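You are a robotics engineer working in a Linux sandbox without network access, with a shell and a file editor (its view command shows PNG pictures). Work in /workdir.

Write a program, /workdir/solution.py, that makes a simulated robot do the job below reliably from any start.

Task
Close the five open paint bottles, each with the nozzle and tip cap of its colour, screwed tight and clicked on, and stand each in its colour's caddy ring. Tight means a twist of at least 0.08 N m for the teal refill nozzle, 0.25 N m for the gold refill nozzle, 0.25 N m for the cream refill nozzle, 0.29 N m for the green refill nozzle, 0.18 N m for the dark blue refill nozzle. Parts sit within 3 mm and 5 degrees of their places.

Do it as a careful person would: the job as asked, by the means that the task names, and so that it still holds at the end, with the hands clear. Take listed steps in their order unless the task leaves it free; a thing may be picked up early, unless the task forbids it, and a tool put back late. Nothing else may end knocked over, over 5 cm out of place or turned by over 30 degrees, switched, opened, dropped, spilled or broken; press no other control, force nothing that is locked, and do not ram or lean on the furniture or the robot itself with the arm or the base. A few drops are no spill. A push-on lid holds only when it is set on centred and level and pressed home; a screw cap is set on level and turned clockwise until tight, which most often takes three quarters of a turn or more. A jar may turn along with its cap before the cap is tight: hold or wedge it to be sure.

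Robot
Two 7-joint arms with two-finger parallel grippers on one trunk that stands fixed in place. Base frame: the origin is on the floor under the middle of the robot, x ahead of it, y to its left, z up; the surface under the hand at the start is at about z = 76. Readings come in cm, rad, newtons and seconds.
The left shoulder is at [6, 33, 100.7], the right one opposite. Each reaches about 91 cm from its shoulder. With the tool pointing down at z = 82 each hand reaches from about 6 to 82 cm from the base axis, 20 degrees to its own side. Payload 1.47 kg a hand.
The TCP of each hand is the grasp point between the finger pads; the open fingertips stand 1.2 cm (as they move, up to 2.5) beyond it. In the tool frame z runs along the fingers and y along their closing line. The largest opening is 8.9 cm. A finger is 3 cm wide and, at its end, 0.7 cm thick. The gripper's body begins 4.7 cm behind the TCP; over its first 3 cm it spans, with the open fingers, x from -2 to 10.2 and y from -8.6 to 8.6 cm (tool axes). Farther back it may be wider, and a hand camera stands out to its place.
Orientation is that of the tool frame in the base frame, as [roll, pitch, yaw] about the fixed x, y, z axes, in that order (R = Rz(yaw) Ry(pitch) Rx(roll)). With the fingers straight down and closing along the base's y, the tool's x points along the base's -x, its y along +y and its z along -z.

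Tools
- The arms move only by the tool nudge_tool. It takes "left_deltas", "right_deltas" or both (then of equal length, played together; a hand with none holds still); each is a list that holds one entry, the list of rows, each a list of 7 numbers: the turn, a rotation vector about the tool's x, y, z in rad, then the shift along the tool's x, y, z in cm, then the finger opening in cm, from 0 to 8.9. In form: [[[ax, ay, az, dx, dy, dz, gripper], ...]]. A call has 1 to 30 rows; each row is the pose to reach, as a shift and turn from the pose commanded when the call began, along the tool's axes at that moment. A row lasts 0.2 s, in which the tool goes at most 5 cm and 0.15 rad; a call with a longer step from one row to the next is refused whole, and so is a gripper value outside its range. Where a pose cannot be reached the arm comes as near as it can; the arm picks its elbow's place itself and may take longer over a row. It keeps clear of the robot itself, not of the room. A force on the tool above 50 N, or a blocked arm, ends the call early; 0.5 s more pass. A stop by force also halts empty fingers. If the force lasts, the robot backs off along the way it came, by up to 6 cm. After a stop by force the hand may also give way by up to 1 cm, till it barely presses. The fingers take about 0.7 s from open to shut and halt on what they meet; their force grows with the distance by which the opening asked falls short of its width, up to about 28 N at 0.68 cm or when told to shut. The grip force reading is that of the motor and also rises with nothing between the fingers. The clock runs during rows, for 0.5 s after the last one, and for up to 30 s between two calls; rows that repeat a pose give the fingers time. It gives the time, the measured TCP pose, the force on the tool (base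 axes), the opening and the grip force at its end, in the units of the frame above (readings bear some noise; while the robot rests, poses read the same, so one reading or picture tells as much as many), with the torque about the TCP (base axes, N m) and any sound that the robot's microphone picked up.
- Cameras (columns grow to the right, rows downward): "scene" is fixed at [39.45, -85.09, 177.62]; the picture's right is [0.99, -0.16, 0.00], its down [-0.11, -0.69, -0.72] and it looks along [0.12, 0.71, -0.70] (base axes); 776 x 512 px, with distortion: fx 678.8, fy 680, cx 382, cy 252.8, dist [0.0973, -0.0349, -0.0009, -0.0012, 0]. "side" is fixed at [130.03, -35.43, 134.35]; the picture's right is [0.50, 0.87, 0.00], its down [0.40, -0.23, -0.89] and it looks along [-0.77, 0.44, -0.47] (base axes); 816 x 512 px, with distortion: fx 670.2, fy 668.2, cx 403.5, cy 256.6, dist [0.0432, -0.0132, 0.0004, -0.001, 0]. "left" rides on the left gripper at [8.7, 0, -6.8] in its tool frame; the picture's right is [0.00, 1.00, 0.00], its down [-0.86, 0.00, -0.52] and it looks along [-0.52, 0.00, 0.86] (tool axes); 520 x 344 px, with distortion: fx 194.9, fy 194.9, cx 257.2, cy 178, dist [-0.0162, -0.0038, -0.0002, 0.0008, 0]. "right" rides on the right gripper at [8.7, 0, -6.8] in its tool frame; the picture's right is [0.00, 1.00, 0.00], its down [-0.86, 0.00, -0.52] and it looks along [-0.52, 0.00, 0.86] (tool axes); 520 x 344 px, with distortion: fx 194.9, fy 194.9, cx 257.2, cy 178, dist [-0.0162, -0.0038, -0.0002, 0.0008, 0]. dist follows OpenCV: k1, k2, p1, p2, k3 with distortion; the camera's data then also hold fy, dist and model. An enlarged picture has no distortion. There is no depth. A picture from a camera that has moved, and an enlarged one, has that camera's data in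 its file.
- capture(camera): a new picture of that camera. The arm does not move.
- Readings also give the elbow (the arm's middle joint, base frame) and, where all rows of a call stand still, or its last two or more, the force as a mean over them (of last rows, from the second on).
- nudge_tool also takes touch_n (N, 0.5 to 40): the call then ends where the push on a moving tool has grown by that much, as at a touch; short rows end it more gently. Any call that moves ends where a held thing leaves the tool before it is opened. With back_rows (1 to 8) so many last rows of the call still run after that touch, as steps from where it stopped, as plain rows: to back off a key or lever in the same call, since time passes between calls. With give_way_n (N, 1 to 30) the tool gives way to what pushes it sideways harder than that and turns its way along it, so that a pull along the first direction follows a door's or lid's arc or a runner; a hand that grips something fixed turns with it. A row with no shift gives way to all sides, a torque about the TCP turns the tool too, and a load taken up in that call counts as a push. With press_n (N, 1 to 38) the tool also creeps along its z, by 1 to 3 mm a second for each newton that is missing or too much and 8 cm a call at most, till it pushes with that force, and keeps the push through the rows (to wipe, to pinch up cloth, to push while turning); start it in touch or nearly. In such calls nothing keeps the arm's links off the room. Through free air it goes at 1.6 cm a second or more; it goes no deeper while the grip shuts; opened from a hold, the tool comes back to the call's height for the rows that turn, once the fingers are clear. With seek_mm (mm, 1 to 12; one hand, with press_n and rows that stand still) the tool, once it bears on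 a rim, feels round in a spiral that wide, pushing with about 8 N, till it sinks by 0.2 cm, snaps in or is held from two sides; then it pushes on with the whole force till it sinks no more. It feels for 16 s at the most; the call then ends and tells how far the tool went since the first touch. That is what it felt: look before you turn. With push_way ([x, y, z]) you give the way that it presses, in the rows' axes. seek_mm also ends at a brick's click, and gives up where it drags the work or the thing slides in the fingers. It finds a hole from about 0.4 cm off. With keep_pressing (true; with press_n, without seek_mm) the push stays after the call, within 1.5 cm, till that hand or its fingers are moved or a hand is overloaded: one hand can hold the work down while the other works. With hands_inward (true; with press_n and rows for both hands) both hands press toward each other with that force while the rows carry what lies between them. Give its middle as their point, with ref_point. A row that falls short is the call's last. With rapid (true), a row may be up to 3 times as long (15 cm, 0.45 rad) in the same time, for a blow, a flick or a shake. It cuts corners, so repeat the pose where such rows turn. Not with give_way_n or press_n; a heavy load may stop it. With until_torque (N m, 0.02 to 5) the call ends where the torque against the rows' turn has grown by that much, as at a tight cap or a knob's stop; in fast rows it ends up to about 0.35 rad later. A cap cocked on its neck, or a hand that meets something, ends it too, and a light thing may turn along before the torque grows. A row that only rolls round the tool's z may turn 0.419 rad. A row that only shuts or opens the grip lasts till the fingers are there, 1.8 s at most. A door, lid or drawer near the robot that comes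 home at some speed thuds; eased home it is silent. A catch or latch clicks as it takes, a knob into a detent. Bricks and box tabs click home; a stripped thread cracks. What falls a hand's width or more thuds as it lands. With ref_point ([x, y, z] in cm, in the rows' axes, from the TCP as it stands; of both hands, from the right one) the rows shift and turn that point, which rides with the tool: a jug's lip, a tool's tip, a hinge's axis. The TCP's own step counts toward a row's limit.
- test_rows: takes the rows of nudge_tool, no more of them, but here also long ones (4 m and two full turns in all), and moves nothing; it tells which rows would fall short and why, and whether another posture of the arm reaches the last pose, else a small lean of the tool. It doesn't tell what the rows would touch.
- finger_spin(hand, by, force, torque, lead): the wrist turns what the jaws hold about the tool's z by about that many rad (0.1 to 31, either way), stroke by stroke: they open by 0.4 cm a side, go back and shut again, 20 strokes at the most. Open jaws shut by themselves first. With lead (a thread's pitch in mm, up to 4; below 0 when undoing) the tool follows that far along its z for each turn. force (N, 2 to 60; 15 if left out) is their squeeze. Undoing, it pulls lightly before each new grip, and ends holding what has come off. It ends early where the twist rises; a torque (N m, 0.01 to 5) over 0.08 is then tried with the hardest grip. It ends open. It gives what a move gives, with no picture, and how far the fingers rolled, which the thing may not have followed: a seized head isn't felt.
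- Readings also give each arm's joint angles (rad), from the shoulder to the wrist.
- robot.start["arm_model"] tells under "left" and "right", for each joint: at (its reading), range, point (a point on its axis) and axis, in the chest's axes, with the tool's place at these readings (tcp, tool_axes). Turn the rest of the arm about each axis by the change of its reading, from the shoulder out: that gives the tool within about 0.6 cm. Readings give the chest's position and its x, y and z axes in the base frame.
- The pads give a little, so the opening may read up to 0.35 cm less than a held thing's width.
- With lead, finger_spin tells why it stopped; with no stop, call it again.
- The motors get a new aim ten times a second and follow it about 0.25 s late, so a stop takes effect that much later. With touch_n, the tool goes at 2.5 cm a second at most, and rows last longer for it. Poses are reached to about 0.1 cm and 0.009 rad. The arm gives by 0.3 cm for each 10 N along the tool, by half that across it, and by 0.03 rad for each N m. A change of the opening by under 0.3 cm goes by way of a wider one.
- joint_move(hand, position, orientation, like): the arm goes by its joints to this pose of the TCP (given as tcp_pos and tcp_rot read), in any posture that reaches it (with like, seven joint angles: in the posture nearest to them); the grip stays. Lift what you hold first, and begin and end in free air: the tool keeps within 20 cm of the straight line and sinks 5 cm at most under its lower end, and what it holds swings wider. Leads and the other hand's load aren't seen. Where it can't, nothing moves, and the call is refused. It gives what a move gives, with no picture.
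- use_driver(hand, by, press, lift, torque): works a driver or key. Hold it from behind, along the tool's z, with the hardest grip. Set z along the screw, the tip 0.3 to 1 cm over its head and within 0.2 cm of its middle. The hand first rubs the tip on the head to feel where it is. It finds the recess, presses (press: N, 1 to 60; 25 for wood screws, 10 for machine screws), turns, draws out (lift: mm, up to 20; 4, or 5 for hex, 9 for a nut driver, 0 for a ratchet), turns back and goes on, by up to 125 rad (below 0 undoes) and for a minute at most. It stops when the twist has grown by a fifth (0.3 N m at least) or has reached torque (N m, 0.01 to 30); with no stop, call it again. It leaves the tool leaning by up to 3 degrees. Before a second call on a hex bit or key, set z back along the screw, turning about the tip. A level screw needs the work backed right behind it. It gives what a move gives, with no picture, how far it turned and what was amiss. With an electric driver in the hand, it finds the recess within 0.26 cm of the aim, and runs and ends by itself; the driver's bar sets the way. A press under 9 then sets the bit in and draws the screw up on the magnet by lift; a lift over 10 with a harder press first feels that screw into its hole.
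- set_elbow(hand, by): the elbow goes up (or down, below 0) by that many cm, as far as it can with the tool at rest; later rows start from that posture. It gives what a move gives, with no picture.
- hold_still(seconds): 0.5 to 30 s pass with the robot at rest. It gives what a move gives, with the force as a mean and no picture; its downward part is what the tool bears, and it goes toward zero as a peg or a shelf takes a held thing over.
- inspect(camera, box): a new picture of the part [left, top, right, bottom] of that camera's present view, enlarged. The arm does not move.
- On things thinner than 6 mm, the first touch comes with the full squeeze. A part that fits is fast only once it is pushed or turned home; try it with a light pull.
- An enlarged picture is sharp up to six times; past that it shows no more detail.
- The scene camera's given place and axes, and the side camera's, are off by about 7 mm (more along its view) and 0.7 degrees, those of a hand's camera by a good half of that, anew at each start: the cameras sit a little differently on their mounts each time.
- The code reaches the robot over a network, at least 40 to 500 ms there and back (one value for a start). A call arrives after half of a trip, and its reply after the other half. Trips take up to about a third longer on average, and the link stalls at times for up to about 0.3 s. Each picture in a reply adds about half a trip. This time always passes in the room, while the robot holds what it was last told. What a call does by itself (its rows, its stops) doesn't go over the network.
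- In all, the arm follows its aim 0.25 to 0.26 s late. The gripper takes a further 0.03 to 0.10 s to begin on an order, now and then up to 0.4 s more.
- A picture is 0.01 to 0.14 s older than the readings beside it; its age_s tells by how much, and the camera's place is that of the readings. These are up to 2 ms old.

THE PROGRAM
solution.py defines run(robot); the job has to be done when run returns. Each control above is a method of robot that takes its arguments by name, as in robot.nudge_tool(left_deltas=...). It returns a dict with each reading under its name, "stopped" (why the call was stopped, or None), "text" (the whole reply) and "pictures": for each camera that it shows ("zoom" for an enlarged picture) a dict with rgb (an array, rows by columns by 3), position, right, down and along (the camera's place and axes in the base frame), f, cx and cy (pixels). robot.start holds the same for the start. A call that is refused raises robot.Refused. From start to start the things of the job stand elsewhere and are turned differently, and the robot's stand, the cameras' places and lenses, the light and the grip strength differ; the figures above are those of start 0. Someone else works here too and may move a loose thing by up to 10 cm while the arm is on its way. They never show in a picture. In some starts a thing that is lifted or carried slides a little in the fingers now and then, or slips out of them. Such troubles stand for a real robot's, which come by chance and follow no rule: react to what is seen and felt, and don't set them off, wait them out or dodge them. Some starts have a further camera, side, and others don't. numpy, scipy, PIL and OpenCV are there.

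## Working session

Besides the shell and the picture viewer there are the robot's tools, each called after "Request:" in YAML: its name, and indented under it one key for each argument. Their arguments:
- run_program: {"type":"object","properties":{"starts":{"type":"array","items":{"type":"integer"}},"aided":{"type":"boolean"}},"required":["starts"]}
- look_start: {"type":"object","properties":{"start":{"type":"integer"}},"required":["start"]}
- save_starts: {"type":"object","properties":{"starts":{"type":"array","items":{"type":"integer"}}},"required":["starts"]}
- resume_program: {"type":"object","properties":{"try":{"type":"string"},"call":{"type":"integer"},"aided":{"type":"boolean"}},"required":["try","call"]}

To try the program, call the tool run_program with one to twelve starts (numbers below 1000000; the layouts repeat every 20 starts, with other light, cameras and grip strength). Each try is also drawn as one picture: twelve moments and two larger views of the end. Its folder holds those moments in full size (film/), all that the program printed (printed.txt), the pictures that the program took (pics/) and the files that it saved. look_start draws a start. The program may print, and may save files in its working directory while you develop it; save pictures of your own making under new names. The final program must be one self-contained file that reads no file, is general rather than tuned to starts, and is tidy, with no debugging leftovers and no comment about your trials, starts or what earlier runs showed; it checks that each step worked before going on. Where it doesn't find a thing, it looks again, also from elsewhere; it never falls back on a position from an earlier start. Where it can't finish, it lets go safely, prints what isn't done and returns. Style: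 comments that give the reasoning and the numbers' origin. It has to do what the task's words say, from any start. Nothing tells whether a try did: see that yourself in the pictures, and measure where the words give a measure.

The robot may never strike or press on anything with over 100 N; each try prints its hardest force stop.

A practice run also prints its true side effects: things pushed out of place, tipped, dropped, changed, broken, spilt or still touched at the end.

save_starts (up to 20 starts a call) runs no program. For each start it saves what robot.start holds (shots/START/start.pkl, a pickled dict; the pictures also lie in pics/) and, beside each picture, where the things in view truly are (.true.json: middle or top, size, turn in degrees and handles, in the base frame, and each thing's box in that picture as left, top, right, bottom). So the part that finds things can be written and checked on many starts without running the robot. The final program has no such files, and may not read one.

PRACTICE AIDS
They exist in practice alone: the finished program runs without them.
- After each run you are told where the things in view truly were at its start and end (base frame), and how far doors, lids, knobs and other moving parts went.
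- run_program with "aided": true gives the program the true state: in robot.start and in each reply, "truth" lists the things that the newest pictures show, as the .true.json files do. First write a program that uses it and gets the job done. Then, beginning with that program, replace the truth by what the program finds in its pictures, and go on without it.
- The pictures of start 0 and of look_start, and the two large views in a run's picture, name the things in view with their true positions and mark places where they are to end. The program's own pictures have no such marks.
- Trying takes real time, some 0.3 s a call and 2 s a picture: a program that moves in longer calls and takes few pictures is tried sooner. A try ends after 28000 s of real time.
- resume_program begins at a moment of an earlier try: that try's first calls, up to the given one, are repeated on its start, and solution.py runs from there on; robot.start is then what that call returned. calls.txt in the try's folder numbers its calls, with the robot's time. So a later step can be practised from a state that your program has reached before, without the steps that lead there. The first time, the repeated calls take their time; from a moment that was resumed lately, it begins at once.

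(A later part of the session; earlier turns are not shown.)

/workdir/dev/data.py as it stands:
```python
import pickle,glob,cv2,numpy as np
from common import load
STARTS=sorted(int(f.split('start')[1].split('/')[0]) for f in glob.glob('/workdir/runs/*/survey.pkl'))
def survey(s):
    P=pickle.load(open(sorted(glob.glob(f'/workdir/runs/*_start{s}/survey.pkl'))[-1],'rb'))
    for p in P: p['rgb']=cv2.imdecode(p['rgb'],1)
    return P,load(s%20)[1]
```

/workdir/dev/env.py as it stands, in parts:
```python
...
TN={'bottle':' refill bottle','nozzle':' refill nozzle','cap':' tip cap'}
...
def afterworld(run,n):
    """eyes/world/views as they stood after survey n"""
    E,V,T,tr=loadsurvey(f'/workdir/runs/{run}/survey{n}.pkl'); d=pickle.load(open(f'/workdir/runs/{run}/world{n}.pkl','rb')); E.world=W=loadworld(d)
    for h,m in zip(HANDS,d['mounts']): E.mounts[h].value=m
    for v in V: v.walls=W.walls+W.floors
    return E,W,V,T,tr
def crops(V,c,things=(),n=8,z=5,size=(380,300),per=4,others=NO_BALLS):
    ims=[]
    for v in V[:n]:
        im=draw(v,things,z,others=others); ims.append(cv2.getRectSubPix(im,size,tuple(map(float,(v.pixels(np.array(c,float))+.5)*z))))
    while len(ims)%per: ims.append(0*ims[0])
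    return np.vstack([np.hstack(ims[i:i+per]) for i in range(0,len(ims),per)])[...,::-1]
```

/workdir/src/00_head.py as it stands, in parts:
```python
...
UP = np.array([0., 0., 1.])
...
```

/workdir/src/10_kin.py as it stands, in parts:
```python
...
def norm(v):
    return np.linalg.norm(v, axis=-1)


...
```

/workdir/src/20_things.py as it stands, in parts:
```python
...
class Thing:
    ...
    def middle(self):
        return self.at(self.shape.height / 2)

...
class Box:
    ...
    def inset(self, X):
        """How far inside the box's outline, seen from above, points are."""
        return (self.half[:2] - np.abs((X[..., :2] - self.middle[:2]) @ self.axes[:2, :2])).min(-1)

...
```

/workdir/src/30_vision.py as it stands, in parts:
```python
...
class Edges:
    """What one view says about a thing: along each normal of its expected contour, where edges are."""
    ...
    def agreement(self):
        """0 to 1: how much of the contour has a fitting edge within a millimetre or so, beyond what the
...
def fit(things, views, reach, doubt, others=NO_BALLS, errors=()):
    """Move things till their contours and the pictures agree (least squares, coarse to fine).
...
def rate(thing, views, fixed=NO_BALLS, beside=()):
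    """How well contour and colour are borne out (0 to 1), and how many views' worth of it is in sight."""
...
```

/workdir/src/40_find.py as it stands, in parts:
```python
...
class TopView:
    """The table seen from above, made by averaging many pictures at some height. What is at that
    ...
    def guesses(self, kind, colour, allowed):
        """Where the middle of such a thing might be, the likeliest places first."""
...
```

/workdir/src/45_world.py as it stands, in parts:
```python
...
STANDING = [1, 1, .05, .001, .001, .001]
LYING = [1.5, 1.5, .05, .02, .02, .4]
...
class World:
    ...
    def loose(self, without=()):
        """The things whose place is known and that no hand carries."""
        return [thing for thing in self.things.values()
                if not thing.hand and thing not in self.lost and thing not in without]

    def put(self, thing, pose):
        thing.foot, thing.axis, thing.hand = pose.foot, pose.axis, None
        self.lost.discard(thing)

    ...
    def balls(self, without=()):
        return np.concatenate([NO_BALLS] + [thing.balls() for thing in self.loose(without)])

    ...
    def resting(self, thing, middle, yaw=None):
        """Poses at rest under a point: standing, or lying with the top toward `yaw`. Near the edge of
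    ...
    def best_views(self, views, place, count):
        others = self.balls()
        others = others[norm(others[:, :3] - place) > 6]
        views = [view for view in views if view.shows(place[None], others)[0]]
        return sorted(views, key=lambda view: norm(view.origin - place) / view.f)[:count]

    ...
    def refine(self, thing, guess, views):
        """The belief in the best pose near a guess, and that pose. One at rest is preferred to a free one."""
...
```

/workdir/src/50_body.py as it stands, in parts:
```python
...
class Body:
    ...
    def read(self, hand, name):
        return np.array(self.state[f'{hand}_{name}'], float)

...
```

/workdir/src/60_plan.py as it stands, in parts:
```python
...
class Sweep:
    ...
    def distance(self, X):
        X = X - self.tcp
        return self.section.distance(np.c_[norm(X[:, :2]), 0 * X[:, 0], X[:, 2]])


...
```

```bash
cd /workdir; cat dev/dbg.py dev/env.py dev/build.py dev/tr.sh dev/lg.sh dev/mt.py dev/sub.py
```

```text
# ======== DEV ONLY: logging
import pickle, time, traceback, os
np.set_printoptions(precision=2, suppress=True, linewidth=200)
_LOG = open('log.txt', 'w'); _S = dict(n=0, t=0, truth={}, m=0, t0=time.time(), depth=0, job=None)
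_TN = {'bottle': ' refill bottle', 'nozzle': ' refill nozzle', 'cap': ' tip cap'}
def _log(*a): print(' ' * _S['depth'] + ' '.join(map(str, a)), file=_LOG, flush=True)
_call = Body.call
def _dcall(self, name, **k):
    _S['n'] += 1
    if _S['n'] > _MAXCALLS: raise KeyboardInterrupt('too many calls')
    try: r = _call(self, name, **k)
    except Trouble as e:
        _S['n'] -= 1; _log('REFUSED', name, e, k if name == 'joint_move' else '', self.posture(k.get('hand', 'left'))); raise
    for t in r.get('truth') or []: _S['truth'][t['name']] = dict(t, n=_S['n'])
    if name == 'inspect': return r
    _S['last'] = r
    h = k.get('hand') or ('left' if 'left_deltas' in k else 'right')
    rows = k.get(h + '_deltas'); opts = {a: b for a, b in k.items() if not a.endswith('deltas') and name == 'nudge_tool'}
    extra = [l for l in r['text'].split('\n') if l and not l.startswith(('left', 'right', 'chest', 't:', 'stopped'))]
    _log(f"#{_S['n']} t{r['t']:.0f} {name[:5]} {h[0]}", f'{len(rows[0])}r {np.array(rows[0][-1])}' if rows else '', opts or '', '->', np.array(r[h + '_tcp_pos']), 'F', r[h + '_contact_force'], 'T', r[h + '_torque'][2],
         'g', r[h + '_finger_gap'], 'q7', r[h + '_joint angles'][6], (r['stopped'] or '')[:90], ' | '.join(extra)[:260] if extra and ('reach' in r['text'] or 'heard' in r['text']) else '')
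    return r
Body.call = _dcall
_rows = Body.rows
def _drows(self, hand, rows, **o):
    p, R = self.commanded[hand]; rows = np.asarray(rows, float); r = _rows(self, hand, rows, **o)
    e = self.pose(hand)[0] - p - R @ rows[-1, 3:]
    if norm(e) > .22: _log('  #   off commanded', e)
    return r
Body.rows = _drows
def _err(thing, view=None):
    T = _S['truth'].get(thing.colour + _TN.get(thing.kind, '?'))
    if not T: return ''
    t = _S['job'].body.held(thing.hand) if thing.hand else thing
    return f"err {t.middle - T['centre']} tilt {t.tilt:.1f}/{T['tilt']} age {_S['n'] - T['n']}"
def _draw(view, things, others):
    im = view.rgb.copy(); eye = view.camera()[0]
    for t in things:
        t = view.place(t)[0]; X, a, b = t.contour(eye); ok = view.shows(X + .05 * a, others)
        for x, o, bb in zip(view.pixels(X), ok, b):
            if np.abs(x).max() < 5000: cv2.circle(im, tuple(np.int32(x + .5).tolist()), 1, ((255, 0, 255) if bb else (255, 0, 0)) if o else (0, 0, 255), -1)
    return cv2.resize(im, (520, 344))
def _pack(views):
    out = []
    for v in views:
        w = View.__new__(View); w.__dict__.update(v.__dict__); w.rgb = cv2.imencode('.jpg', v.rgb, [1, 96])[1]; out.append(_plain(w))
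    return out
def _plain(o):
    if isinstance(o, (list, tuple)): return [_plain(a) for a in o]
    if isinstance(o, Thing): return dict(_c='Thing', **{k: v for k, v in o.__dict__.items() if k != 'shape'})
    if isinstance(o, (View, Box, PoseError, Balls)): return dict(_c=type(o).__name__, **{k: _plain(v) for k, v in o.__dict__.items()})
    return o
_measure = Eyes.measure
def _dmeasure(self, things, views, *a, **k):
    _S['m'] += 1; before = [t.copy() for t in things]; others = self.world.balls(things)
    rec = dict(n=_S['n'], things=_plain(before), views=_pack(views), a=a, k=k, others=others, truth=dict(_S['truth']))
    try: return _measure(self, things, views, *a, **k)
    finally:
        for t, b in zip(things, before):
            _log(f"M{_S['m']} {t} moved {t.middle - b.middle} turn {np.degrees(norm(t.axis - b.axis)):.1f} rate", ' '.join('%.2f/%.1f' % rate(t, [v], others, [o for o in things if o is not t]) for v in views), _err(t))
        os.makedirs('m', exist_ok=True); rec['after'] = _plain([t.copy() for t in things]); pickle.dump(rec, open(f"m/{_S['m']:03d}.pkl", 'wb'))
        cv2.imwrite(f"m/{_S['m']:03d}.jpg", np.hstack([_draw(v, things, others) for v in views[:2]])[..., ::-1])
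Eyes.measure = _dmeasure
def _world(w):
    return dict(things={k: _plain(t) for k, t in w.things.items()}, lost=[k for k, t in w.things.items() if t in w.lost], clutter=None if w.clutter is None else np.float16(w.clutter),
                **{k: _plain(getattr(w, k)) for k in ('mat', 'strip', 'base', 'board', 'pegs', 'samples')})
_locate = Eyes.locate
def _dlocate(self, views, triples):
    t0 = time.process_time()
    pickle.dump(dict(views=_pack(views), triples=[_pack(t) for t in triples], world=_world(self.world), truth=dict(_S['truth'])), open(f"survey{_S['n']}.pkl", 'wb'))
    try: return _locate(self, views, triples)
    finally:
        w = self.world; _log('LOCATE cpu %.0f' % (time.process_time() - t0), 'mounts', [m.value * [1, 1, 1, 57, 57, 57] for m in self.mounts.values()])
        pickle.dump(dict(_world(w), mounts=[m.value for m in self.mounts.values()]), open(f"world{_S['n']}.pkl", 'wb'))
        for t in w.things.values():
            _log('  ', t, 'LOST' if t in w.lost else f'{t.foot} b {w.belief(t, w.best_views(views, t.middle, 10), t):.2f} ' + _err(t))
Eyes.locate = _dlocate
def _wrap(cls, name):
    f = getattr(cls, name)
    def g(self, *a, **k):
        _log(f'> {name}', *[x for x in a if isinstance(x, (str, Thing, int, float))], '(%.0f)' % (time.time() - _S['t0'])); _S['depth'] += 1
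        try:
            r = f(self, *a, **k)
            if isinstance(r, Grasp): _log('grasp', r.hand, 'cost %.1f lean %.0f dip %.0f h %.1f' % (r.cost, np.degrees(np.arctan2(r.held.axis[0], -r.held.axis[2])), np.degrees(np.arccos(-r.R[2, 2].clip(-1, 1))), -r.held.foot @ r.held.axis))
            return r
        except Exception as e:
            if not hasattr(e, 'seen'): e.seen = 1; _log('TROUBLE', e if isinstance(e, Trouble) else traceback.format_exc())
            raise
        finally: _S['depth'] -= 1
    setattr(cls, name, g)
for _n in 'review make_room press_again park survey watch clasp take back_out let_go carry set_down shift line_up fit_on press tighten screw do recover rescue'.split():
    if hasattr(Job, _n): _wrap(Job, _n)
_init = Job.__init__
def _dinit(self, robot):
    _init(self, robot); _S['job'] = self
Job.__init__ = _dinit
if _MAXTROUBLE:
    _recover = Job.recover
    def _drecover(self):
        _S['rec'] = _S.get('rec', 0) + 1
        if _S['rec'] > _MAXTROUBLE: raise KeyboardInterrupt('too much trouble')
        return _recover(self)
    Job.recover = _drecover
_run = run
def run(robot):
    try: _run(robot)
    except KeyboardInterrupt as e: print('ABORT', e)
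    except Exception: _log(traceback.format_exc()); print(traceback.format_exc()[-600:])
    print('calls', _S['n'], 'real %.0f' % (time.time() - _S['t0']), 'cpu %.0f' % time.process_time())
import sys,glob,time; sys.path.insert(0,'/workdir/dev')
from data import *; from tile import tile
for _f in sorted(glob.glob('/workdir/src/*.py')): exec(compile(open(_f).read(),_f,'exec'))
np.set_printoptions(precision=2,suppress=True,linewidth=170)
COL=['teal','gold','cream','green','dark blue']
TN={'bottle':' refill bottle','nozzle':' refill nozzle','cap':' tip cap'}
def mkviews(s,zoom=True):
    P,tr=survey(s); st=load(s%20)[0]; arms={h:Arm(st,h) for h in HANDS}; mounts={h:PoseError([.4,.4,.6],.007) for h in HANDS}; V=[]; ST={}; WL=[]
    for p in P:
        if zoom is not None and p['zoom']!=zoom: continue
        r=p['state']; tools={h:(np.array(r[h+'_tcp_pos']),Rotation.from_euler('xyz',r[h+'_tcp_rot']).as_matrix()) for h in HANDS}
        body=np.concatenate([np.r_[carried(gripper_balls(r[h+'_finger_gap']),*tools[h]),arm_balls(arms[h],r[h+'_joint angles'])] for h in HANDS])
        V.append(View(p,p['hand'],mounts[p['hand']],ST.setdefault(tuple(p['position']),PoseError([.06]*3,.0012)),tools,body,[],WL)); V[-1].zoom=p['zoom']
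    return V,mounts,tr
def draw(view,things,z=3,crop=None,others=np.zeros((0,4)),balls=False):
    im=cv2.resize(view.rgb,None,fx=z,fy=z,interpolation=cv2.INTER_CUBIC); eye=view.camera()[0]
    if balls:
        for b in view.body:
            d=(b[:3]-eye)@view.camera()[1][:,2]
            if d>b[3]+.5:
                uv=(view.pixels(b[:3])+.5)*z
                if np.abs(uv).max()<5000: cv2.circle(im,tuple(np.int32(uv).tolist()),int(b[3]*view.f/d*z),(0,255,255),1)
    for t in things:
        t=view.place(t)[0]; X,a,b=t.contour(eye); ok=view.shows(X+.05*a,others)
        for x,o,bb in zip((view.pixels(X)+.5)*z,ok,b):
            if np.abs(x).max()<5000: cv2.circle(im,tuple(np.int32(x).tolist()),1,((255,0,255) if bb else (255,0,0)) if o else (0,0,255),-1)
    if crop:
        t=view.place(things[0])[0]; c=(view.pixels(t.middle)+.5)*z
        im=cv2.getRectSubPix(im,(crop,crop),tuple(map(float,c)))
    return im
def truething(tr,c,k):
    t=tr[c+TN[k]]; return Thing(k,c,np.array(t['centre'])-UP*SHAPES[k].height/2),t['tilt']
def unplain(o):
    if isinstance(o,list): return [unplain(a) for a in o]
    if isinstance(o,dict) and '_c' in o:
        c=globals()[o['_c']]; x=c.__new__(c); x.__dict__.update({k:unplain(v) for k,v in o.items() if k!='_c'})
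        if c is Thing: x.shape=SHAPES[x.kind]
        if c is View: x.rgb=cv2.imdecode(x.rgb,1); x.pads=getattr(x,'pads',[])
        if c is Box: x.doubt=getattr(x,'doubt',.25)
        return x
    return o
def share(views):
    """restore the sharing of mounts and stances"""
    M={};S={}
    for v in views: v.mount=M.setdefault(v.hand,v.mount); v.stance=S.setdefault(tuple(v.origin),v.stance)
    return M
def loadworld(d):
    if isinstance(d,str): d=pickle.load(open(d,'rb'))
    W=World(); W.things={k:unplain(t) for k,t in d['things'].items()}; W.lost={W.things[k] for k in d['lost']}
    W.clutter=None if d['clutter'] is None else np.float32(d['clutter'])
    for k in ('mat','strip','base','board','pegs','samples'): setattr(W,k,unplain(d.get(k)))
    return W
def loadsurvey(f):
    d=pickle.load(open(f,'rb')); V=unplain(d['views']); T=unplain(d['triples']); E=Eyes.__new__(Eyes); E.world=loadworld(d['world']); E.mounts=share(V+sum(T,[])); return E,V,T,d['truth']
def terr(t,tr):
    T=tr.get(t.colour+TN.get(t.kind,'?')); return f"err {t.middle-T['centre']} tilt {t.tilt:.1f}/{T['tilt']}" if T else ''
def loadmeasure(f):
    d=pickle.load(open(f,'rb')); d['views']=unplain(d['views']); share(d['views']); d['things']=unplain(d['things']); d['after']=unplain(d['after']); return d
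def afterworld(run,n):
    """eyes/world/views as they stood after survey n"""
    E,V,T,tr=loadsurvey(f'/workdir/runs/{run}/survey{n}.pkl'); d=pickle.load(open(f'/workdir/runs/{run}/world{n}.pkl','rb')); E.world=W=loadworld(d)
    for h,m in zip(HANDS,d['mounts']): E.mounts[h].value=m
    for v in V: v.walls=W.walls+W.floors
    return E,W,V,T,tr
def crops(V,c,things=(),n=8,z=5,size=(380,300),per=4,others=NO_BALLS):
    ims=[]
    for v in V[:n]:
        im=draw(v,things,z,others=others); ims.append(cv2.getRectSubPix(im,size,tuple(map(float,(v.pixels(np.array(c,float))+.5)*z))))
    while len(ims)%per: ims.append(0*ims[0])
    return np.vstack([np.hstack(ims[i:i+per]) for i in range(0,len(ims),per)])[...,::-1]
# python dev/build.py            -> final program
# python dev/build.py MAXCALLS MAXTROUBLE [extra.py] -> with dev logging
import sys,glob
parts=[open(p).read().rstrip('\n')+'\n' for p in sorted(glob.glob('/workdir/src/*.py'))]
if len(sys.argv)>1:
    parts.append(f'_MAXCALLS, _MAXTROUBLE = {sys.argv[1]}, {sys.argv[2]}\n'+open('/workdir/dev/dbg.py').read())
    parts+=[open(p).read() for p in sys.argv[3:]]
open('/workdir/solution.py','w').write('\n\n'.join(parts))
#!/bin/bash
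# dev/tr.sh RUN N [before] : the lines before the Nth TROUBLE
f=/workdir/runs/$1/log.txt; n=$(grep -n TROUBLE $f | sed -n "$2p" | cut -d: -f1); b=${3:-25}
sed -n "$((n-b>0?n-b:1)),$((n+${4:-0}))p" $f | sed 's/array//g; s/  */ /g; s/\[ /[/g; s/ \]/]/g; s/nudge //; s/\([^0-9]\)0\.\([0-9]\)/\1.\2/g; s/stopped in row [0-9]* ([a-z ]*): the force on the tool changed.*/TOUCH/' | cut -c1-${W:-200}
#!/bin/bash
# short log: no moves, no survey
sed -n '/> do /,$p' /workdir/runs/$1/log.txt | grep -vE '^ *#|> park|> back_out|> let_go|^ {3,4}[a-z ]+(bottle|nozzle|cap|ring) (\[|LOST)' | sed 's/array//g; s/  */ /g' | cut -c1-170
# python dev/mt.py RUNDIR n1 n2 ... : tile measure overlays, 3 pictures a row
import sys,cv2,numpy as np
ims=[]
for n in sys.argv[2:]:
    im=cv2.imread(f'/workdir/runs/{sys.argv[1]}/m/{int(n):03d}.jpg')
    for k in range(im.shape[1]//520):
        t=im[:,520*k:520*k+520].copy(); cv2.putText(t,n,(5,20),0,.7,(0,255,255),2); ims.append(t)
while len(ims)%3: ims.append(0*ims[0])
cv2.imwrite('/tmp/mt.png',np.vstack([np.hstack(ims[i:i+3]) for i in range(0,len(ims),3)]))
def sub(f,*pairs):
    p='/workdir/src/'+f; s=open(p).read()
    for a,b in zip(pairs[::2],pairs[1::2]):
        assert s.count(a)==1,(f,a,s.count(a)); s=s.replace(a,b)
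    open(p,'w').write(s)
def between(f,start,end,new):
    p='/workdir/src/'+f; s=open(p).read(); assert s.count(start)==1,(start,s.count(start)); i=s.index(start); j=s.index(end,i+1) if end else len(s)
    open(p,'w').write(s[:i]+new+s[j:])
```

```bash
cd /workdir; export OMP_NUM_THREADS=1 OPENBLAS_NUM_THREADS=1; cat /tmp/t3.py; cat dev/mock.py; for r in 203 212; do ls runs/014_start$r | tr '\n' ' '; grep -n "cream nozzle \[" runs/014_start$r/log.txt | cut -c1-170; done
```

```text
__name__='x'; exec(open('/workdir/dev/mock.py').read())
ims=[]
for l,key in ((1,('nozzle','gold')),(3,('nozzle','cream')),(12,('nozzle','cream'))):
    m,job=setup(l); W=job.world; t=W.things[key]; t0=time.time(); pk=job.planner.pickups(t); t1=time.time()
    g=job.planner.grasps(t,t,.3,pk); print(l,t,t.foot,t.axis,'%.1f %.1f'%(t1-t0,time.time()-t1),'ease %.1f'%ease(pk),[(x.hand,round(x.cost,1),round(np.degrees(np.arctan2(x.held.axis[0],-x.held.axis[2]))),round(np.degrees(np.arccos(-x.R[2,2])))) for x in g[:6]])
    if not g: continue
    p,R=aim(g[0].R,g[0].held,t); B=carried(padded(g[0].opening),p,R); print(W.room(B,[t]))
    im=np.full((500,520,3),255,np.uint8); f=lambda X:(int((X[0]-t.foot[0]+20)*20),int(490-(X[2]-76)*20))
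    c=np.argwhere(W.clutter<-.5)+W.CORNER
    for x in c[np.abs(c[:,1]-t.foot[1])<9]: cv2.circle(im,f(x),20,(200,200,255),-1)
    for b in W.walls+W.floors:
        h=np.abs(b.axes[0])@b.half; cv2.rectangle(im,f(b.middle-[h,0,b.half[2]]),f(b.middle+[h,0,b.half[2]]),(0,120,0),1)
    r=W.things['ring','cream']; cv2.rectangle(im,f(r.foot-[2.74,0,0]),f(r.foot+[2.74,0,3.12]),(0,120,0),1)
    for b in t.balls(): cv2.circle(im,f(b),int(b[3]*20),(255,0,0),-1)
    rr=np.minimum(*W.room(B[:,None],[t]))
    for b,x in zip(B,rr): cv2.circle(im,f(b),int(b[3]*20),(0,0,255) if x<0.15 else (0,0,0),1)
    ims.append(im)
cv2.imwrite('/tmp/a.png',np.hstack(ims))
# kinematic mock of the robot: checks planning and job logic with true positions
exec(open('/workdir/dev/env.py').read())
import os,traceback,warnings; warnings.simplefilter('ignore')
class Refused(Exception): pass
class Mock:
    Refused=Refused
    def __init__(s,layout):
        s.start,s.tr=load(layout); s.arms={h:Arm(s.start,h) for h in HANDS}
        s.q={h:np.array(s.start[h+'_joint angles']) for h in HANDS}; s.gap=dict.fromkeys(HANDS,8.9); s.t=0; s.n=0; s.turned=0; s.tight=False; s.minroom=9
    def reply(s,stopped=None,text=''):
        r=dict(stopped=stopped,text=text,t=s.t); s.n+=1
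        for h in HANDS:
            p,R=s.arms[h].forward(s.q[h])[:2]
            r.update({h+'_tcp_pos':p,h+'_tcp_rot':Rotation.from_matrix(R).as_euler('xyz'),h+'_joint angles':s.q[h],h+'_finger_gap':s.gap[h],h+'_contact_force':[0,0,0],h+'_torque':[0,0,.5*s.tight]})
        return r
    def joint_move(s,hand,position,orientation,like):
        q,ok=s.arms[hand].follow(np.array(like),np.array([position]),Rotation.from_euler('xyz',orientation).as_matrix()[None])
        if not ok: raise Refused('unreachable')
        s.q[hand]=q[0]; s.t+=3; s.swings=getattr(s,'swings',0)+bool(s.job.body.load[hand]); return s.reply()
    def nudge_tool(s,left_deltas=None,right_deltas=None,touch_n=None,press_n=None,until_torque=None):
        h='left' if left_deltas else 'right'; rows=np.array((left_deltas or right_deltas)[0]); arm=s.arms[h]; job=s.job
        assert len(rows)<=30 and 0<=rows[0,6]<=8.9
        d=np.diff(np.r_[np.zeros((1,7)),rows],axis=0); Rs=np.r_[np.eye(3)[None],rotation(rows[:,:3])]; a=norm(rotvec(inverse(Rs[:-1])@Rs[1:]))
        assert norm(d[:,3:6]).max()<=5 and a.max()<=(.419 if not rows[:,[0,1,3,4,5]].any() else .15),(norm(d[:,3:6]).max(),a.max())
        p,R=arm.forward(s.q[h])[:2]; s.t+=.5+.2*len(rows)
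        if rows[0,6]>0: s.gap[h]=rows[0,6]; s.tight=False
        elif not rows[:,:6].any():
            tip=p+R[:,2]*1.5; t=min(job.world.loose(),key=lambda t:t.distance(tip)); s.gap[h]={'bottle':4.25 if (tip-t.foot)@t.axis<10.8 else 2.45,'nozzle':2.45,'cap':1.22}[t.kind]
        for row in rows:
            q,ok=arm.follow(s.q[h],(p+R@row[3:6])[None],(R@rotation(row[:3]))[None])
            if not ok: return s.reply(None,'out of reach')
            s.q[h]=q[0]; L=job.body.load[h]
            if touch_n and L and (R@row[3:6])[2]<0:
                pp,RR=arm.forward(s.q[h])[:2]; hd=L.copy(pp+RR@L.foot,RR@L.axis); seat=job.world.seat(L)
                z=seat[1].foot[2] if seat and norm((seat[1].foot-hd.foot)[:2])<1 else job.world.resting(L,hd.middle,None if hd.tilt<45 else 0.)[-1].foot[2]
                if hd.foot[2]<z+.05: return s.reply('touch','heard: snap')
            if until_torque and s.turned+row[2]>9: s.turned=0; s.tight=True; return s.reply('torque')
        if until_torque: s.turned+=rows[-1,2]
        return s.reply()
def setup(layout):
    m=Mock(layout); job=m.job=Job(m); W=job.world; tr=m.tr
    src=[s for s in STARTS if s%20==layout]
    d=pickle.load(open(f'/workdir/dev/worlds/{src[0] if src else 126}.pkl','rb'))
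    c=tr['bottle caddy']; yaw=np.radians(c['yaw']); off=np.zeros(3); 
    for k,col in enumerate(COL): W.put(W.things['ring',col],Thing('ring',col,np.r_[c['centre'][:2],78]+(k-2)*6*heading(yaw)))
    W.set_base(); rng=np.random.default_rng(layout)
    for kind in TN:
        for col in COL:
            T=tr[col+TN[kind]]; a=np.radians(T['tilt']); y=1.5 if kind=='bottle' and T['tilt']>45 else 0. if T['tilt']<45 else rng.uniform(0,6.28)
            ax=d['axes'][kind,col] if src else np.sin(a)*heading(y)+np.cos(a)*UP
            if not T['tilt']: ax=UP
            W.put(W.things[kind,col],Thing(kind,col,np.array(T['centre'])-ax*SHAPES[kind].height/2,ax))
    if src:
        W.mat,W.strip,W.board=[upright_box(*b) for b in d['boxes']]; W.set_samples(d['points']); W.set_clutter(d['points'])
        feet = W.strip.middle + np.outer(np.arange(-9, 10, 4.5), W.strip.axes[:, 0]); W.pegs = Balls(np.array([(*foot[:2], W.strip.top + h, .35) for foot in feet for h in (.35, 1.)]))
    return m,job
def mockrun(layout):
    m,job=setup(layout); job.surveys=1; t0=time.time()
    for h in HANDS: job.surveys=0; job.park(h); job.surveys=1
    job.survey=lambda:[job.park(h) for h in HANDS]; job.eyes.zoom=lambda*a:None; job.eyes.measure=lambda*a:None
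    oc=job.clasp
    def clasp(gs,thing,*a):
        g=oc(gs,thing,*a); print('  %s:%s c%.1f lean%.0f dip%.0f h%.1f #%d @%s'%(str(thing)[:2]+thing.kind[0].upper()+'v'*hasattr(g,'turner'),g.hand[0],g.cost,np.degrees(np.arctan2(g.held.axis[0],-g.held.axis[2])),np.degrees(np.arccos(-g.R[2,2].clip(-1,1))),-g.held.foot@g.held.axis,gs.index(g),np.round(thing.foot[:2])),end='\n' if len(thing.parts)==3 else ''); return g
    job.clasp=clasp; ow=job.watch
    def watch(*a):
        r=ow(*a)
        if not r: print(' NOWATCH',end='')
        return r
    job.watch=watch
    orec=job.recover
    def recover():
        e=sys.exc_info()[1]
        if e and os.environ.get('TB'): print('   TB',[f.name for f in traceback.extract_tb(e.__traceback__)])
        orec()
    job.recover=recover
    job.work(); print('layout',layout,'done',[job.done(c) for c in COL],'calls',m.n,'sim t %.0f'%m.t,'loaded swings',m.swings,'cpu %.0f'%(time.time()-t0),flush=True)
if __name__=='__main__':
    for l in map(int,sys.argv[1:]): mockrun(l)
calls.txt film film.png log.txt m pics printed.txt solution.py survey750.pkl survey82.pkl survey833.pkl survey916.pkl world750.pkl world82.pkl world833.pkl world916.pkl 48:    cream nozzle [ 81.85 -30.68  77.05] b 0.81 err [  2.3  -35.23  -0.36] tilt 104.2/111 age 0
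985:    cream nozzle [ 81.43 -30.4   77.63] b 0.81 err [  1.78 -34.96  -0.  ] tilt 110.4/111 age 0
1043:    cream nozzle [ 81.79 -30.61  77.04] b 0.72 err [  2.25 -35.11  -0.41] tilt 105.1/111 age 0
1102:    cream nozzle [ 81.76 -30.63  77.05] b 0.77 err [  2.15 -35.25  -0.42] tilt 105.7/111 age 0
calls.txt film film.png log.txt m pics printed.txt solution.py survey1089.pkl survey440.pkl survey550.pkl survey759.pkl survey84.pkl survey985.pkl world1089.pkl world440.pkl world550.pkl world759.pkl world84.pkl world985.pkl 48:    cream nozzle [ 76.1  -46.97  77.65] b 1.25 err [  0.54 -37.28   0.01] tilt 110.7/111 age 0
509:    cream nozzle [ 76.14 -47.1   77.66] b 1.11 err [  0.66 -37.35   0.02] tilt 110.7/111 age 0
618:    cream nozzle [ 76.16 -46.91  77.66] b 1.14 err [  0.37 -37.39   0.01] tilt 110.8/111 age 0
862:    cream nozzle [ 76.18 -46.95  77.66] b 1.32 err [  0.44 -37.39   0.01] tilt 110.8/111 age 0
1132:    cream nozzle [ 76.08 -46.91  77.66] b 0.99 err [  0.35 -37.35   0.01] tilt 111.0/111 age 0
1223:    cream nozzle [ 76.16 -46.8   77.65] b 1.14 err [  0.28 -37.33   0.01] tilt 110.8/111 age 0
```

```bash
cd /workdir; export OMP_NUM_THREADS=1 OPENBLAS_NUM_THREADS=1; cat > /tmp/a.py <<'E'
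exec(open('/workdir/dev/env.py').read())
rows=[]
for run,n,col in (('014_start203',82,'cream'),('014_start212',84,'cream'),('014_start202',83,'gold')):
    E,W,V,T,tr=afterworld(run,n); t=W.things['nozzle',col]; c=np.array(tr[col+' refill nozzle']['centre'])
    print(run,t.foot,t.axis,'true',c,'board',W.board.middle,W.board.half,W.board.top)
    for place,things in ((t.middle,[t]),(c,[])):
        vs=W.best_views(V,place,5); print(len(W.best_views(V,place,50)),[round(v.f/norm(v.origin-place),1) for v in vs])
        rows.append(crops(vs,place,things,5,3,(240,150),5))
cv2.imwrite('/tmp/a.png',np.vstack(rows))
E
python /tmp/a.py
```

```text
014_start203 [ 81.85 -30.68  77.05] [ 0.83 -0.5  -0.24] true [81.3  3.5 76.9] board [95.05  2.61 82.72] [15.   56.55  1.65] 84.37094681719961
5 [np.float64(6.0), np.float64(5.8), np.float64(5.2), np.float64(4.9), np.float64(4.4)]
12 [np.float64(7.6), np.float64(7.6), np.float64(7.5), np.float64(7.5), np.float64(5.9)]
014_start212 [ 76.1  -46.97  77.65] [ 0.59 -0.72 -0.35] true [ 76.8 -11.2  76.9] board [ 89.67 -15.58  83.12] [15.   58.52  1.65] 84.7666433695523
4 [np.float64(5.6), np.float64(4.9), np.float64(4.7), np.float64(4.0)]
6 [np.float64(6.5), np.float64(5.9), np.float64(5.6), np.float64(5.6), np.float64(5.3)]
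014_start202 [78.37 49.59 77.64] [-0.72  0.6  -0.35] true [ 75.7 -15.8  76.9] board [89.9   3.1  82.67] [15.   54.65  1.65] 84.32303750946974
4 [np.float64(5.5), np.float64(4.9), np.float64(4.6), np.float64(4.0)]
8 [np.float64(7.6), np.float64(6.9), np.float64(6.6), np.float64(6.1), np.float64(5.6)]
```

View /tmp/a.png

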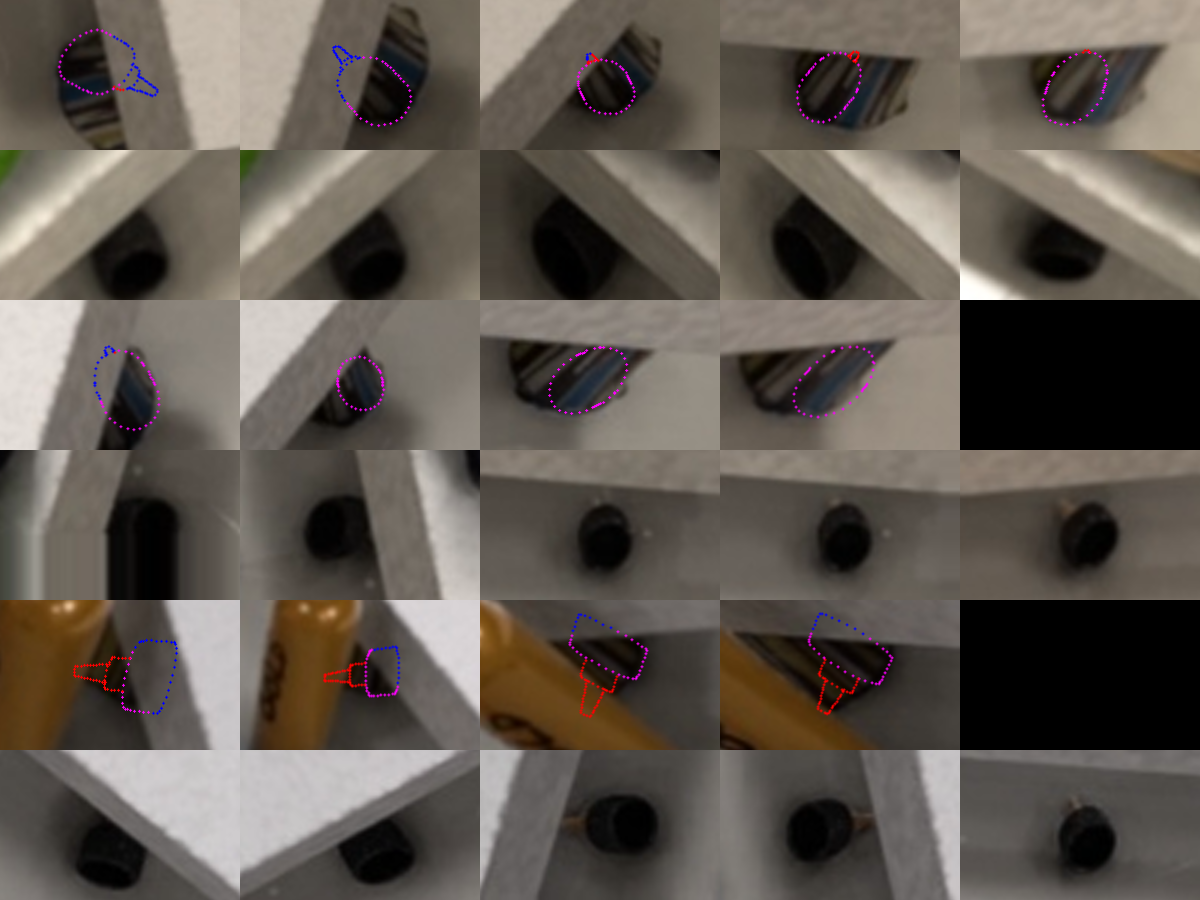

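```bash
cd /workdir; export OMP_NUM_THREADS=1 OPENBLAS_NUM_THREADS=1; cat > /tmp/a.py <<'E'
exec(open('/workdir/dev/env.py').read())
rows=[]
for run,n,col in (('014_start203',82,'cream'),('014_start212',84,'cream'),('014_start202',83,'gold')):
    E,W,V,T,tr=afterworld(run,n); t=W.things['nozzle',col]; c=np.array(tr[col+' refill nozzle']['centre']); W.lost.add(t)
    top=TopView(V)
    def allowed(places):
        taken = [other.distance(places) - (2.5 if other.kind == 'bottle' else .7) for other in W.loose()]
        return np.min(taken + [6 - box.inset(places) for box in W.walls], 0) > 0
    G=top.guesses('nozzle',col,allowed); print(run,'true',c,'rank',np.argmin(norm(G[:,:2]-c[:2])),G[np.argmin(norm(G[:,:2]-c[:2]))], G[:10,:2].round().tolist())
    best=[]
    for yaw in np.radians(np.arange(-90,90,15)):
        for pose in W.resting(t,c,yaw):
            b,p=W.refine(t,pose,V); best.append((b,p))
    best.sort(key=lambda x:-x[0]); b,p=best[0]; print([(round(b,2),p.middle.round(1).tolist(),round(p.tilt),round(np.degrees(np.arctan2(p.axis[1],p.axis[0])))) for b,p in best[:5]])
    vs=W.best_views(V,p.middle,10)
    print([np.round(rate(p,[v],W.balls([t])),2).tolist() for v in vs])
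    print([round(Edges(p,v,0,W.balls([t])).agreement(),2) for v in vs])
    rows.append(crops(vs,p.middle,[p],10,3,(240,150),5) if len(vs)>5 else crops(vs,p.middle,[p],5,3,(240,150),5))
cv2.imwrite('/tmp/a.png',np.vstack(rows))
E
python /tmp/a.py
```

```text
014_start203 true [81.3  3.5 76.9] rank 0 [79.6  3.9 77.5] [[80.0, 4.0], [71.0, -3.0], [81.0, -31.0], [73.0, -64.0], [82.0, 50.0], [82.0, -33.0], [85.0, -64.0], [83.0, -64.0], [65.0, 62.0], [65.0, 63.0]]
[(np.float64(1.33), [81.4, 3.7, 76.9], 110, -1), (np.float64(1.33), [81.4, 3.7, 76.9], 110, -1), (np.float64(1.33), [81.4, 3.7, 76.9], 110, -1), (np.float64(1.33), [81.4, 3.7, 76.9], 110, -1), (np.float64(1.33), [81.4, 3.7, 76.9], 110, -1)]
[[0.38, 0.59], [0.39, 0.59], [0.29, 0.58], [0.3, 0.58], [0.37, 0.54], [0.29, 0.51], [0.07, 1.0], [0.56, 1.0], [0.53, 1.0], [0.5, 0.98]]
[np.float64(0.46), np.float64(0.48), np.float64(0.36), np.float64(0.37), np.float64(0.45), np.float64(0.36), np.float64(0.47), np.float64(0.68), np.float64(0.65), np.float64(0.61)]
014_start212 true [ 76.8 -11.2  76.9] rank 1 [ 76.6 -12.   77.5] [[77.0, -47.0], [77.0, -12.0], [78.0, 34.0], [75.0, -11.0], [77.0, -44.0], [67.0, -19.0], [77.0, 58.0], [75.0, 25.0], [86.0, 68.0], [85.0, 67.0]]
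[(np.float64(1.13), [76.8, -11.1, 76.9], 112, 13), (np.float64(1.09), [76.8, -11.6, 76.8], 112, -8), (np.float64(1.09), [76.8, -11.6, 76.9], 112, -10), (np.float64(1.09), [76.8, -11.6, 76.9], 112, -11), (np.float64(1.02), [76.8, -11.2, 76.9], 112, 8)]
[[0.45, 0.44], [0.46, 0.84], [0.5, 1.0], [0.5, 1.0], [0.08, 1.0], [0.04, 0.68]]
[np.float64(0.56), np.float64(0.57), np.float64(0.61), np.float64(0.61), np.float64(0.52), np.float64(0.24)]
014_start202 true [ 75.7 -15.8  76.9] rank 0 [ 74.2 -15.6  77.5] [[74.0, -16.0], [75.0, 50.0], [66.0, -64.0], [67.0, -64.0], [77.0, 51.0], [77.0, 49.0], [77.0, -31.0], [75.0, -64.0], [73.0, -1.0], [77.0, -34.0]]
[(np.float64(0.5), [75.7, -15.9, 76.9], 111, 8), (np.float64(0.5), [75.7, -15.9, 76.9], 111, 8), (np.float64(0.5), [75.7, -15.9, 76.9], 111, 8), (np.float64(0.5), [75.7, -15.9, 76.9], 111, 8), (np.float64(0.49), [75.7, -15.8, 76.9], 111, 11)]
[[0.53, 0.58], [0.34, 0.57], [0.07, 1.0], [0.07, 1.0], [0.08, 1.0], [0.04, 0.75], [0.05, 1.0], [0.23, 0.59]]
[np.float64(0.65), np.float64(0.41), np.float64(0.46), np.float64(0.43), np.float64(0.54), np.float64(0.27), np.float64(0.34), np.float64(0.29)]
```

View /tmp/a.png

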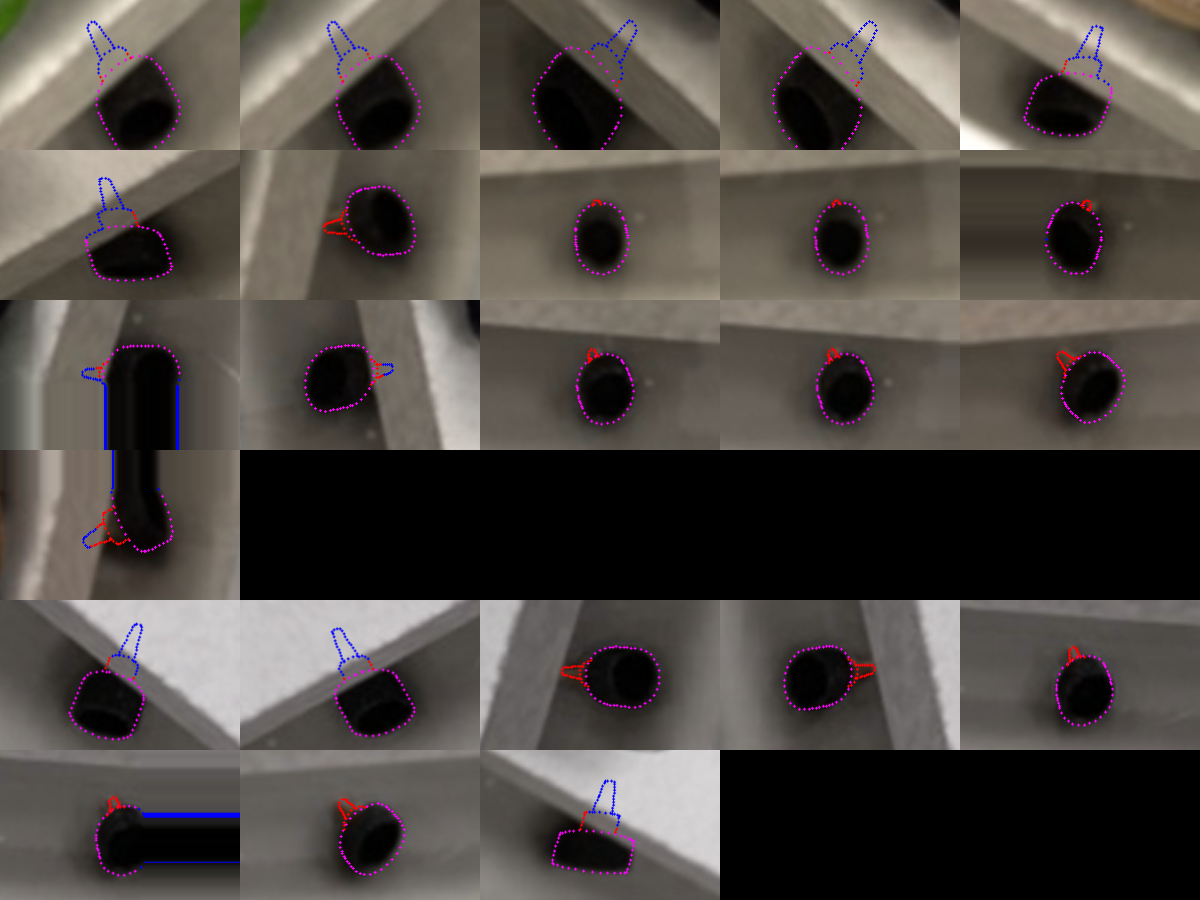

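```bash
cd /workdir; export OMP_NUM_THREADS=1 OPENBLAS_NUM_THREADS=1; mkdir -p dev/cand; cat > dev/cands.py <<'E'
# collect true and best false candidates of nozzles and caps from first surveys
exec(open('/workdir/dev/env.py').read())
import re
for run in sys.argv[1:]:
    n=min(int(re.findall(r'\d+',f.split('/')[-1])[0]) for f in glob.glob(f'/workdir/runs/{run}/survey*.pkl'))
    E,W,V,T,tr=afterworld(run,n); top=TopView(V); out=[]
    for (kind,col),t in W.things.items():
        if kind not in ('nozzle','cap'): continue
        c=np.array(tr[col+TN[kind]]['centre'])
        if t in W.lost or norm(t.middle-c)>1:
            b,p=max((W.refine(t,pose,V) for yaw in [None,*np.radians(np.arange(0,360,30))] for pose in W.resting(t,c,yaw)),key=lambda x:x[0]); W.put(t,p)
    for (kind,col),t in W.things.items():
        if kind not in ('nozzle','cap'): continue
        out.append((kind,col,True,t.foot,t.axis))
        def allowed(places):
            taken = [other.distance(places) - (2.5 if other.kind == 'bottle' or other is t else .7) for other in W.loose()]
            return np.min(taken + [6 - box.inset(places) for box in W.walls], 0) > 0
        others=W.balls(); found=[]
        for place in top.guesses(kind,col,allowed)[:8]:
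            views=W.best_views(V,place+UP*t.shape.height/4,4)
            poses=[pose for yaw in [None,*np.radians(np.arange(0,360,45))] for pose in W.resting(t,place,yaw)]
            for pose in poses: fit([pose],views,.45+.4*pose.shape.radius,LYING if pose.tilt>45 else STANDING,others)
            poses.sort(key=lambda pose:-rate(pose,views,others)[0])
            found+=[W.refine(t,pose,V) for pose in poses[:2]]
        found=[f for f in sorted(found,key=lambda x:-x[0]) if norm(f[1].middle-t.middle)>2.5]
        out+=[(kind,col,False,p.foot,p.axis) for b,p in found[:4]]
    pickle.dump((n,out),open(f'/workdir/dev/cand/{run}.pkl','wb')); print(run,'ok',flush=True)
E
(python dev/cands.py 014_start201 014_start202 014_start203 014_start204 014_start206 > /tmp/c1.log 2>&1 &) ; (python dev/cands.py 014_start209 014_start210 014_start212 014_start214 014_start215 > /tmp/c2.log 2>&1 &); sleep 5; W=230 dev/tr.sh 014_start209 1 48 1
```

```text
 #176 t323 r 2r [0. 0. 0. .93 0. 1.61 6.88] -> [58.55 3.31 92.07] F [.4, -.9, -.1] T -.01 g 6.94 q7 -2.663 
 M14 dark blue bottle moved [-.25 .18 -.02] turn .0 rate .46/1.0 err [-.21 .13 .01] tilt .0/0 age 0
 #178 t325 r 2r [0. -0. 0. .18 .16 .87 6.88] -> [58.73 3.59 91.2] F [-.1, .5, -.3] T -.01 g 6.94 q7 -2.642 
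 #179 t329 r 13r [0. -0. 0. -.01 .02 6.98 6.88] {'touch_n': 4} -> [61.56 5.71 85.21] F [-.6, .8, -.2] T -.04 g 6.94 q7 -2.55 
 #180 t330 r 1r [0. 0. 0. 0. 0. 0. 0.] -> [61.52 5.72 85.27] F [-.2, .0, .4] T .0 g 4.39 q7 -2.534 
 grasp right cost .7 lean -30 dip 30 h 8.4
 #181 t332 r 5r [0. 0. 0. -.6 0. -1.04 0.] -> [61.52 5.75 86.54] F [.4, -.1, .3] T .02 g 4.39 q7 -2.555 
 > back_out right (790)
 #182 t333 r 3r [0. 0. 0. 0. 0. -1.5 0.] {'touch_n': 8} -> [60.89 5.31 87.8] F [-.1, .1, -.5] T .02 g 4.39 q7 -2.571 
 M15 dark blue bottle moved [-.06 .13 -.01] turn .4 rate .24/.5 err [-.21 .11 .07] tilt .5/1 age 0
 grasp right cost .7 lean -30 dip 30 h 8.4
 > carry right dark blue bottle 5.15 6.880000000000001 (794)
 #184 t335 r 4r [0. -0. 0. -3.14 .03 -5.42 0.] -> [60.83 5.25 94.04] F [.0, -.6, -1.4] T .04 g 4.39 q7 -2.679 
 #185 t338 r 8r [.19 -0. .35 -2.43 -17.42 1.41 0.] -> [73.31 -7.3 94.03] F [.6, .0, -.4] T -.01 g 4.39 q7 -2.543 
 #186 t339 r 2r [0. 0. 0. 1.25 -.01 2.11 0.] -> [73.19 -7.21 91.64] F [.3, -.5, -.5] T .0 g 4.39 q7 -2.51 
 > watch left (805)
 #187 t345 l 25r [-.55 -.75 -1.19 35.6 51.33 21.39 3.66] -> [72.89 5.41 90.58] F [-.1, .3, -.3] T -.03 g 3.7 q7 1.438 
 > line_up right (818)
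 M16 dark blue bottle moved [-.02 -.05 .02] turn .3 rate .27/.5 .57/.5 err [-.11 .19 .04] tilt .3/0 age 0
 M16 dark blue ring moved [-.31 .26 -.02] turn .0 rate .37/.9 .27/.7 
 #190 t347 r 5r [-0. -0. 0. 1.07 .31 1.28 0.] -> [72.88 -7. 89.99] F [-.5, .4, -.6] T .01 g 4.36 q7 -2.478 
 M17 dark blue bottle moved [0. -.08 -.03] turn 1.1 rate .29/.5 .26/.7 .21/.5 .56/.5 err [-.17 .05 .05] tilt .9/0 age 0
 M17 dark blue ring moved [-.01 0. .01] turn .0 rate .34/.8 .08/.7 .36/.9 .24/.7 
 #193 t349 r 2r [-.02 -0. .01 -.03 .04 .01 0.] -> [72.87 -6.97 89.9] F [-1.1, .6, .0] T .01 g 4.36 q7 -2.478 
 #194 t351 r 11r [0. 0. 0. 1.29 -.07 2.2 0.] {'touch_n': 3} -> [72.91 -7.03 89.16] F [.1, -1.7, .3] T -.03 g 4.36 q7 -2.468 TOUCH
 # off commanded [.02 -.06 1.75]
 #195 t353 r 8r [0. 0. 0. -1.22 .06 -2.08 0.] -> [72.92 -7.01 91.56] F [1.2, .8, -.5] T .0 g 4.36 q7 -2.503 
 > line_up right (842)
 M18 dark blue bottle moved [.01 -.01 .01] turn .1 rate .19/.5 .53/.5 err [-.19 .04 .02] tilt .4/1 age 0
 M18 dark blue ring moved [.01 -.02 -.01] turn .0 rate .36/.9 .28/.7 
 #198 t355 r 5r [-.01 .01 0. .83 .02 1.38 0.] -> [72.89 -6.99 90.01] F [-1.0, -.8, -.1] T .01 g 4.36 q7 -2.492 
 M19 dark blue bottle moved [.01 -.02 .01] turn .3 rate .29/.5 .53/.7 .20/.5 .55/.5 err [-.14 .09 .06] tilt .3/2 age 0
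 M19 dark blue ring moved [-0. .02 -.01] turn .0 rate .35/.8 .16/.7 .35/.9 .26/.7 
 #201 t357 r 2r [-0. -0. 0. .02 .01 -0. 0.] -> [72.91 -6.89 89.99] F [-.7, .0, .0] T .04 g 4.36 q7 -2.491 
 #202 t359 r 11r [0. 0. 0. 1.28 -.1 2.2 0.] {'touch_n': 3} -> [72.87 -7.12 89.] F [.8, -1.8, .2] T .01 g 4.36 q7 -2.475 TOUCH
 # off commanded [-.02 -.17 1.58]
 #203 t361 r 8r [0. 0. 0. -1.29 .08 -2.22 0.] -> [72.82 -6.98 91.72] F [-.3, -.6, -.1] T .02 g 4.36 q7 -2.51 
 > line_up right (861)
 M20 dark blue bottle moved [0. .02 -.01] turn .1 rate .21/.5 .53/.5 err [-.14 .11 -.02] tilt .3/2 age 0
 M20 dark blue ring moved [-.04 .04 .01] turn .0 rate .34/.9 .27/.8 
 #206 t363 r 5r [-0. -0. 0. .79 .1 1.44 0.] -> [72.8 -6.69 90.] F [.8, -.4, 1.3] T -.02 g 4.36 q7 -2.484 
 # off commanded [-.06 .23 .04]
 M21 dark blue bottle moved [-.01 -0. 0.] turn .2 rate .29/.5 .53/.7 .23/.5 .56/.5 err [-.21 .08 -.03] tilt .4/2 age 0
 M21 dark blue ring moved [-.01 -0. 0.] turn .0 rate .29/.8 .14/.7 .35/.9 .26/.8 
 #209 t365 r 2r [0. -0. -0. .06 -.03 -.01 0.] -> [72.83 -6.83 90.04] F [-.5, -.4, -.3] T .0 g 4.36 q7 -2.48 
 #210 t367 r 11r [0. 0. 0. 1.3 -.11 2.19 0.] {'touch_n': 3} -> [72.84 -6.82 89.5] F [.9, -1.2, -.5] T .0 g 4.36 q7 -2.473 TOUCH
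 # off commanded [.04 .08 2.08]
 #211 t369 r 7r [0. 0. 0. -1.04 .09 -1.76 0.] -> [72.8 -6.76 91.62] F [.4, .1, .0] T .02 g 4.36 q7 -2.501 
 TROUBLE the dark blue bottle will not go on
> recover (879)
```

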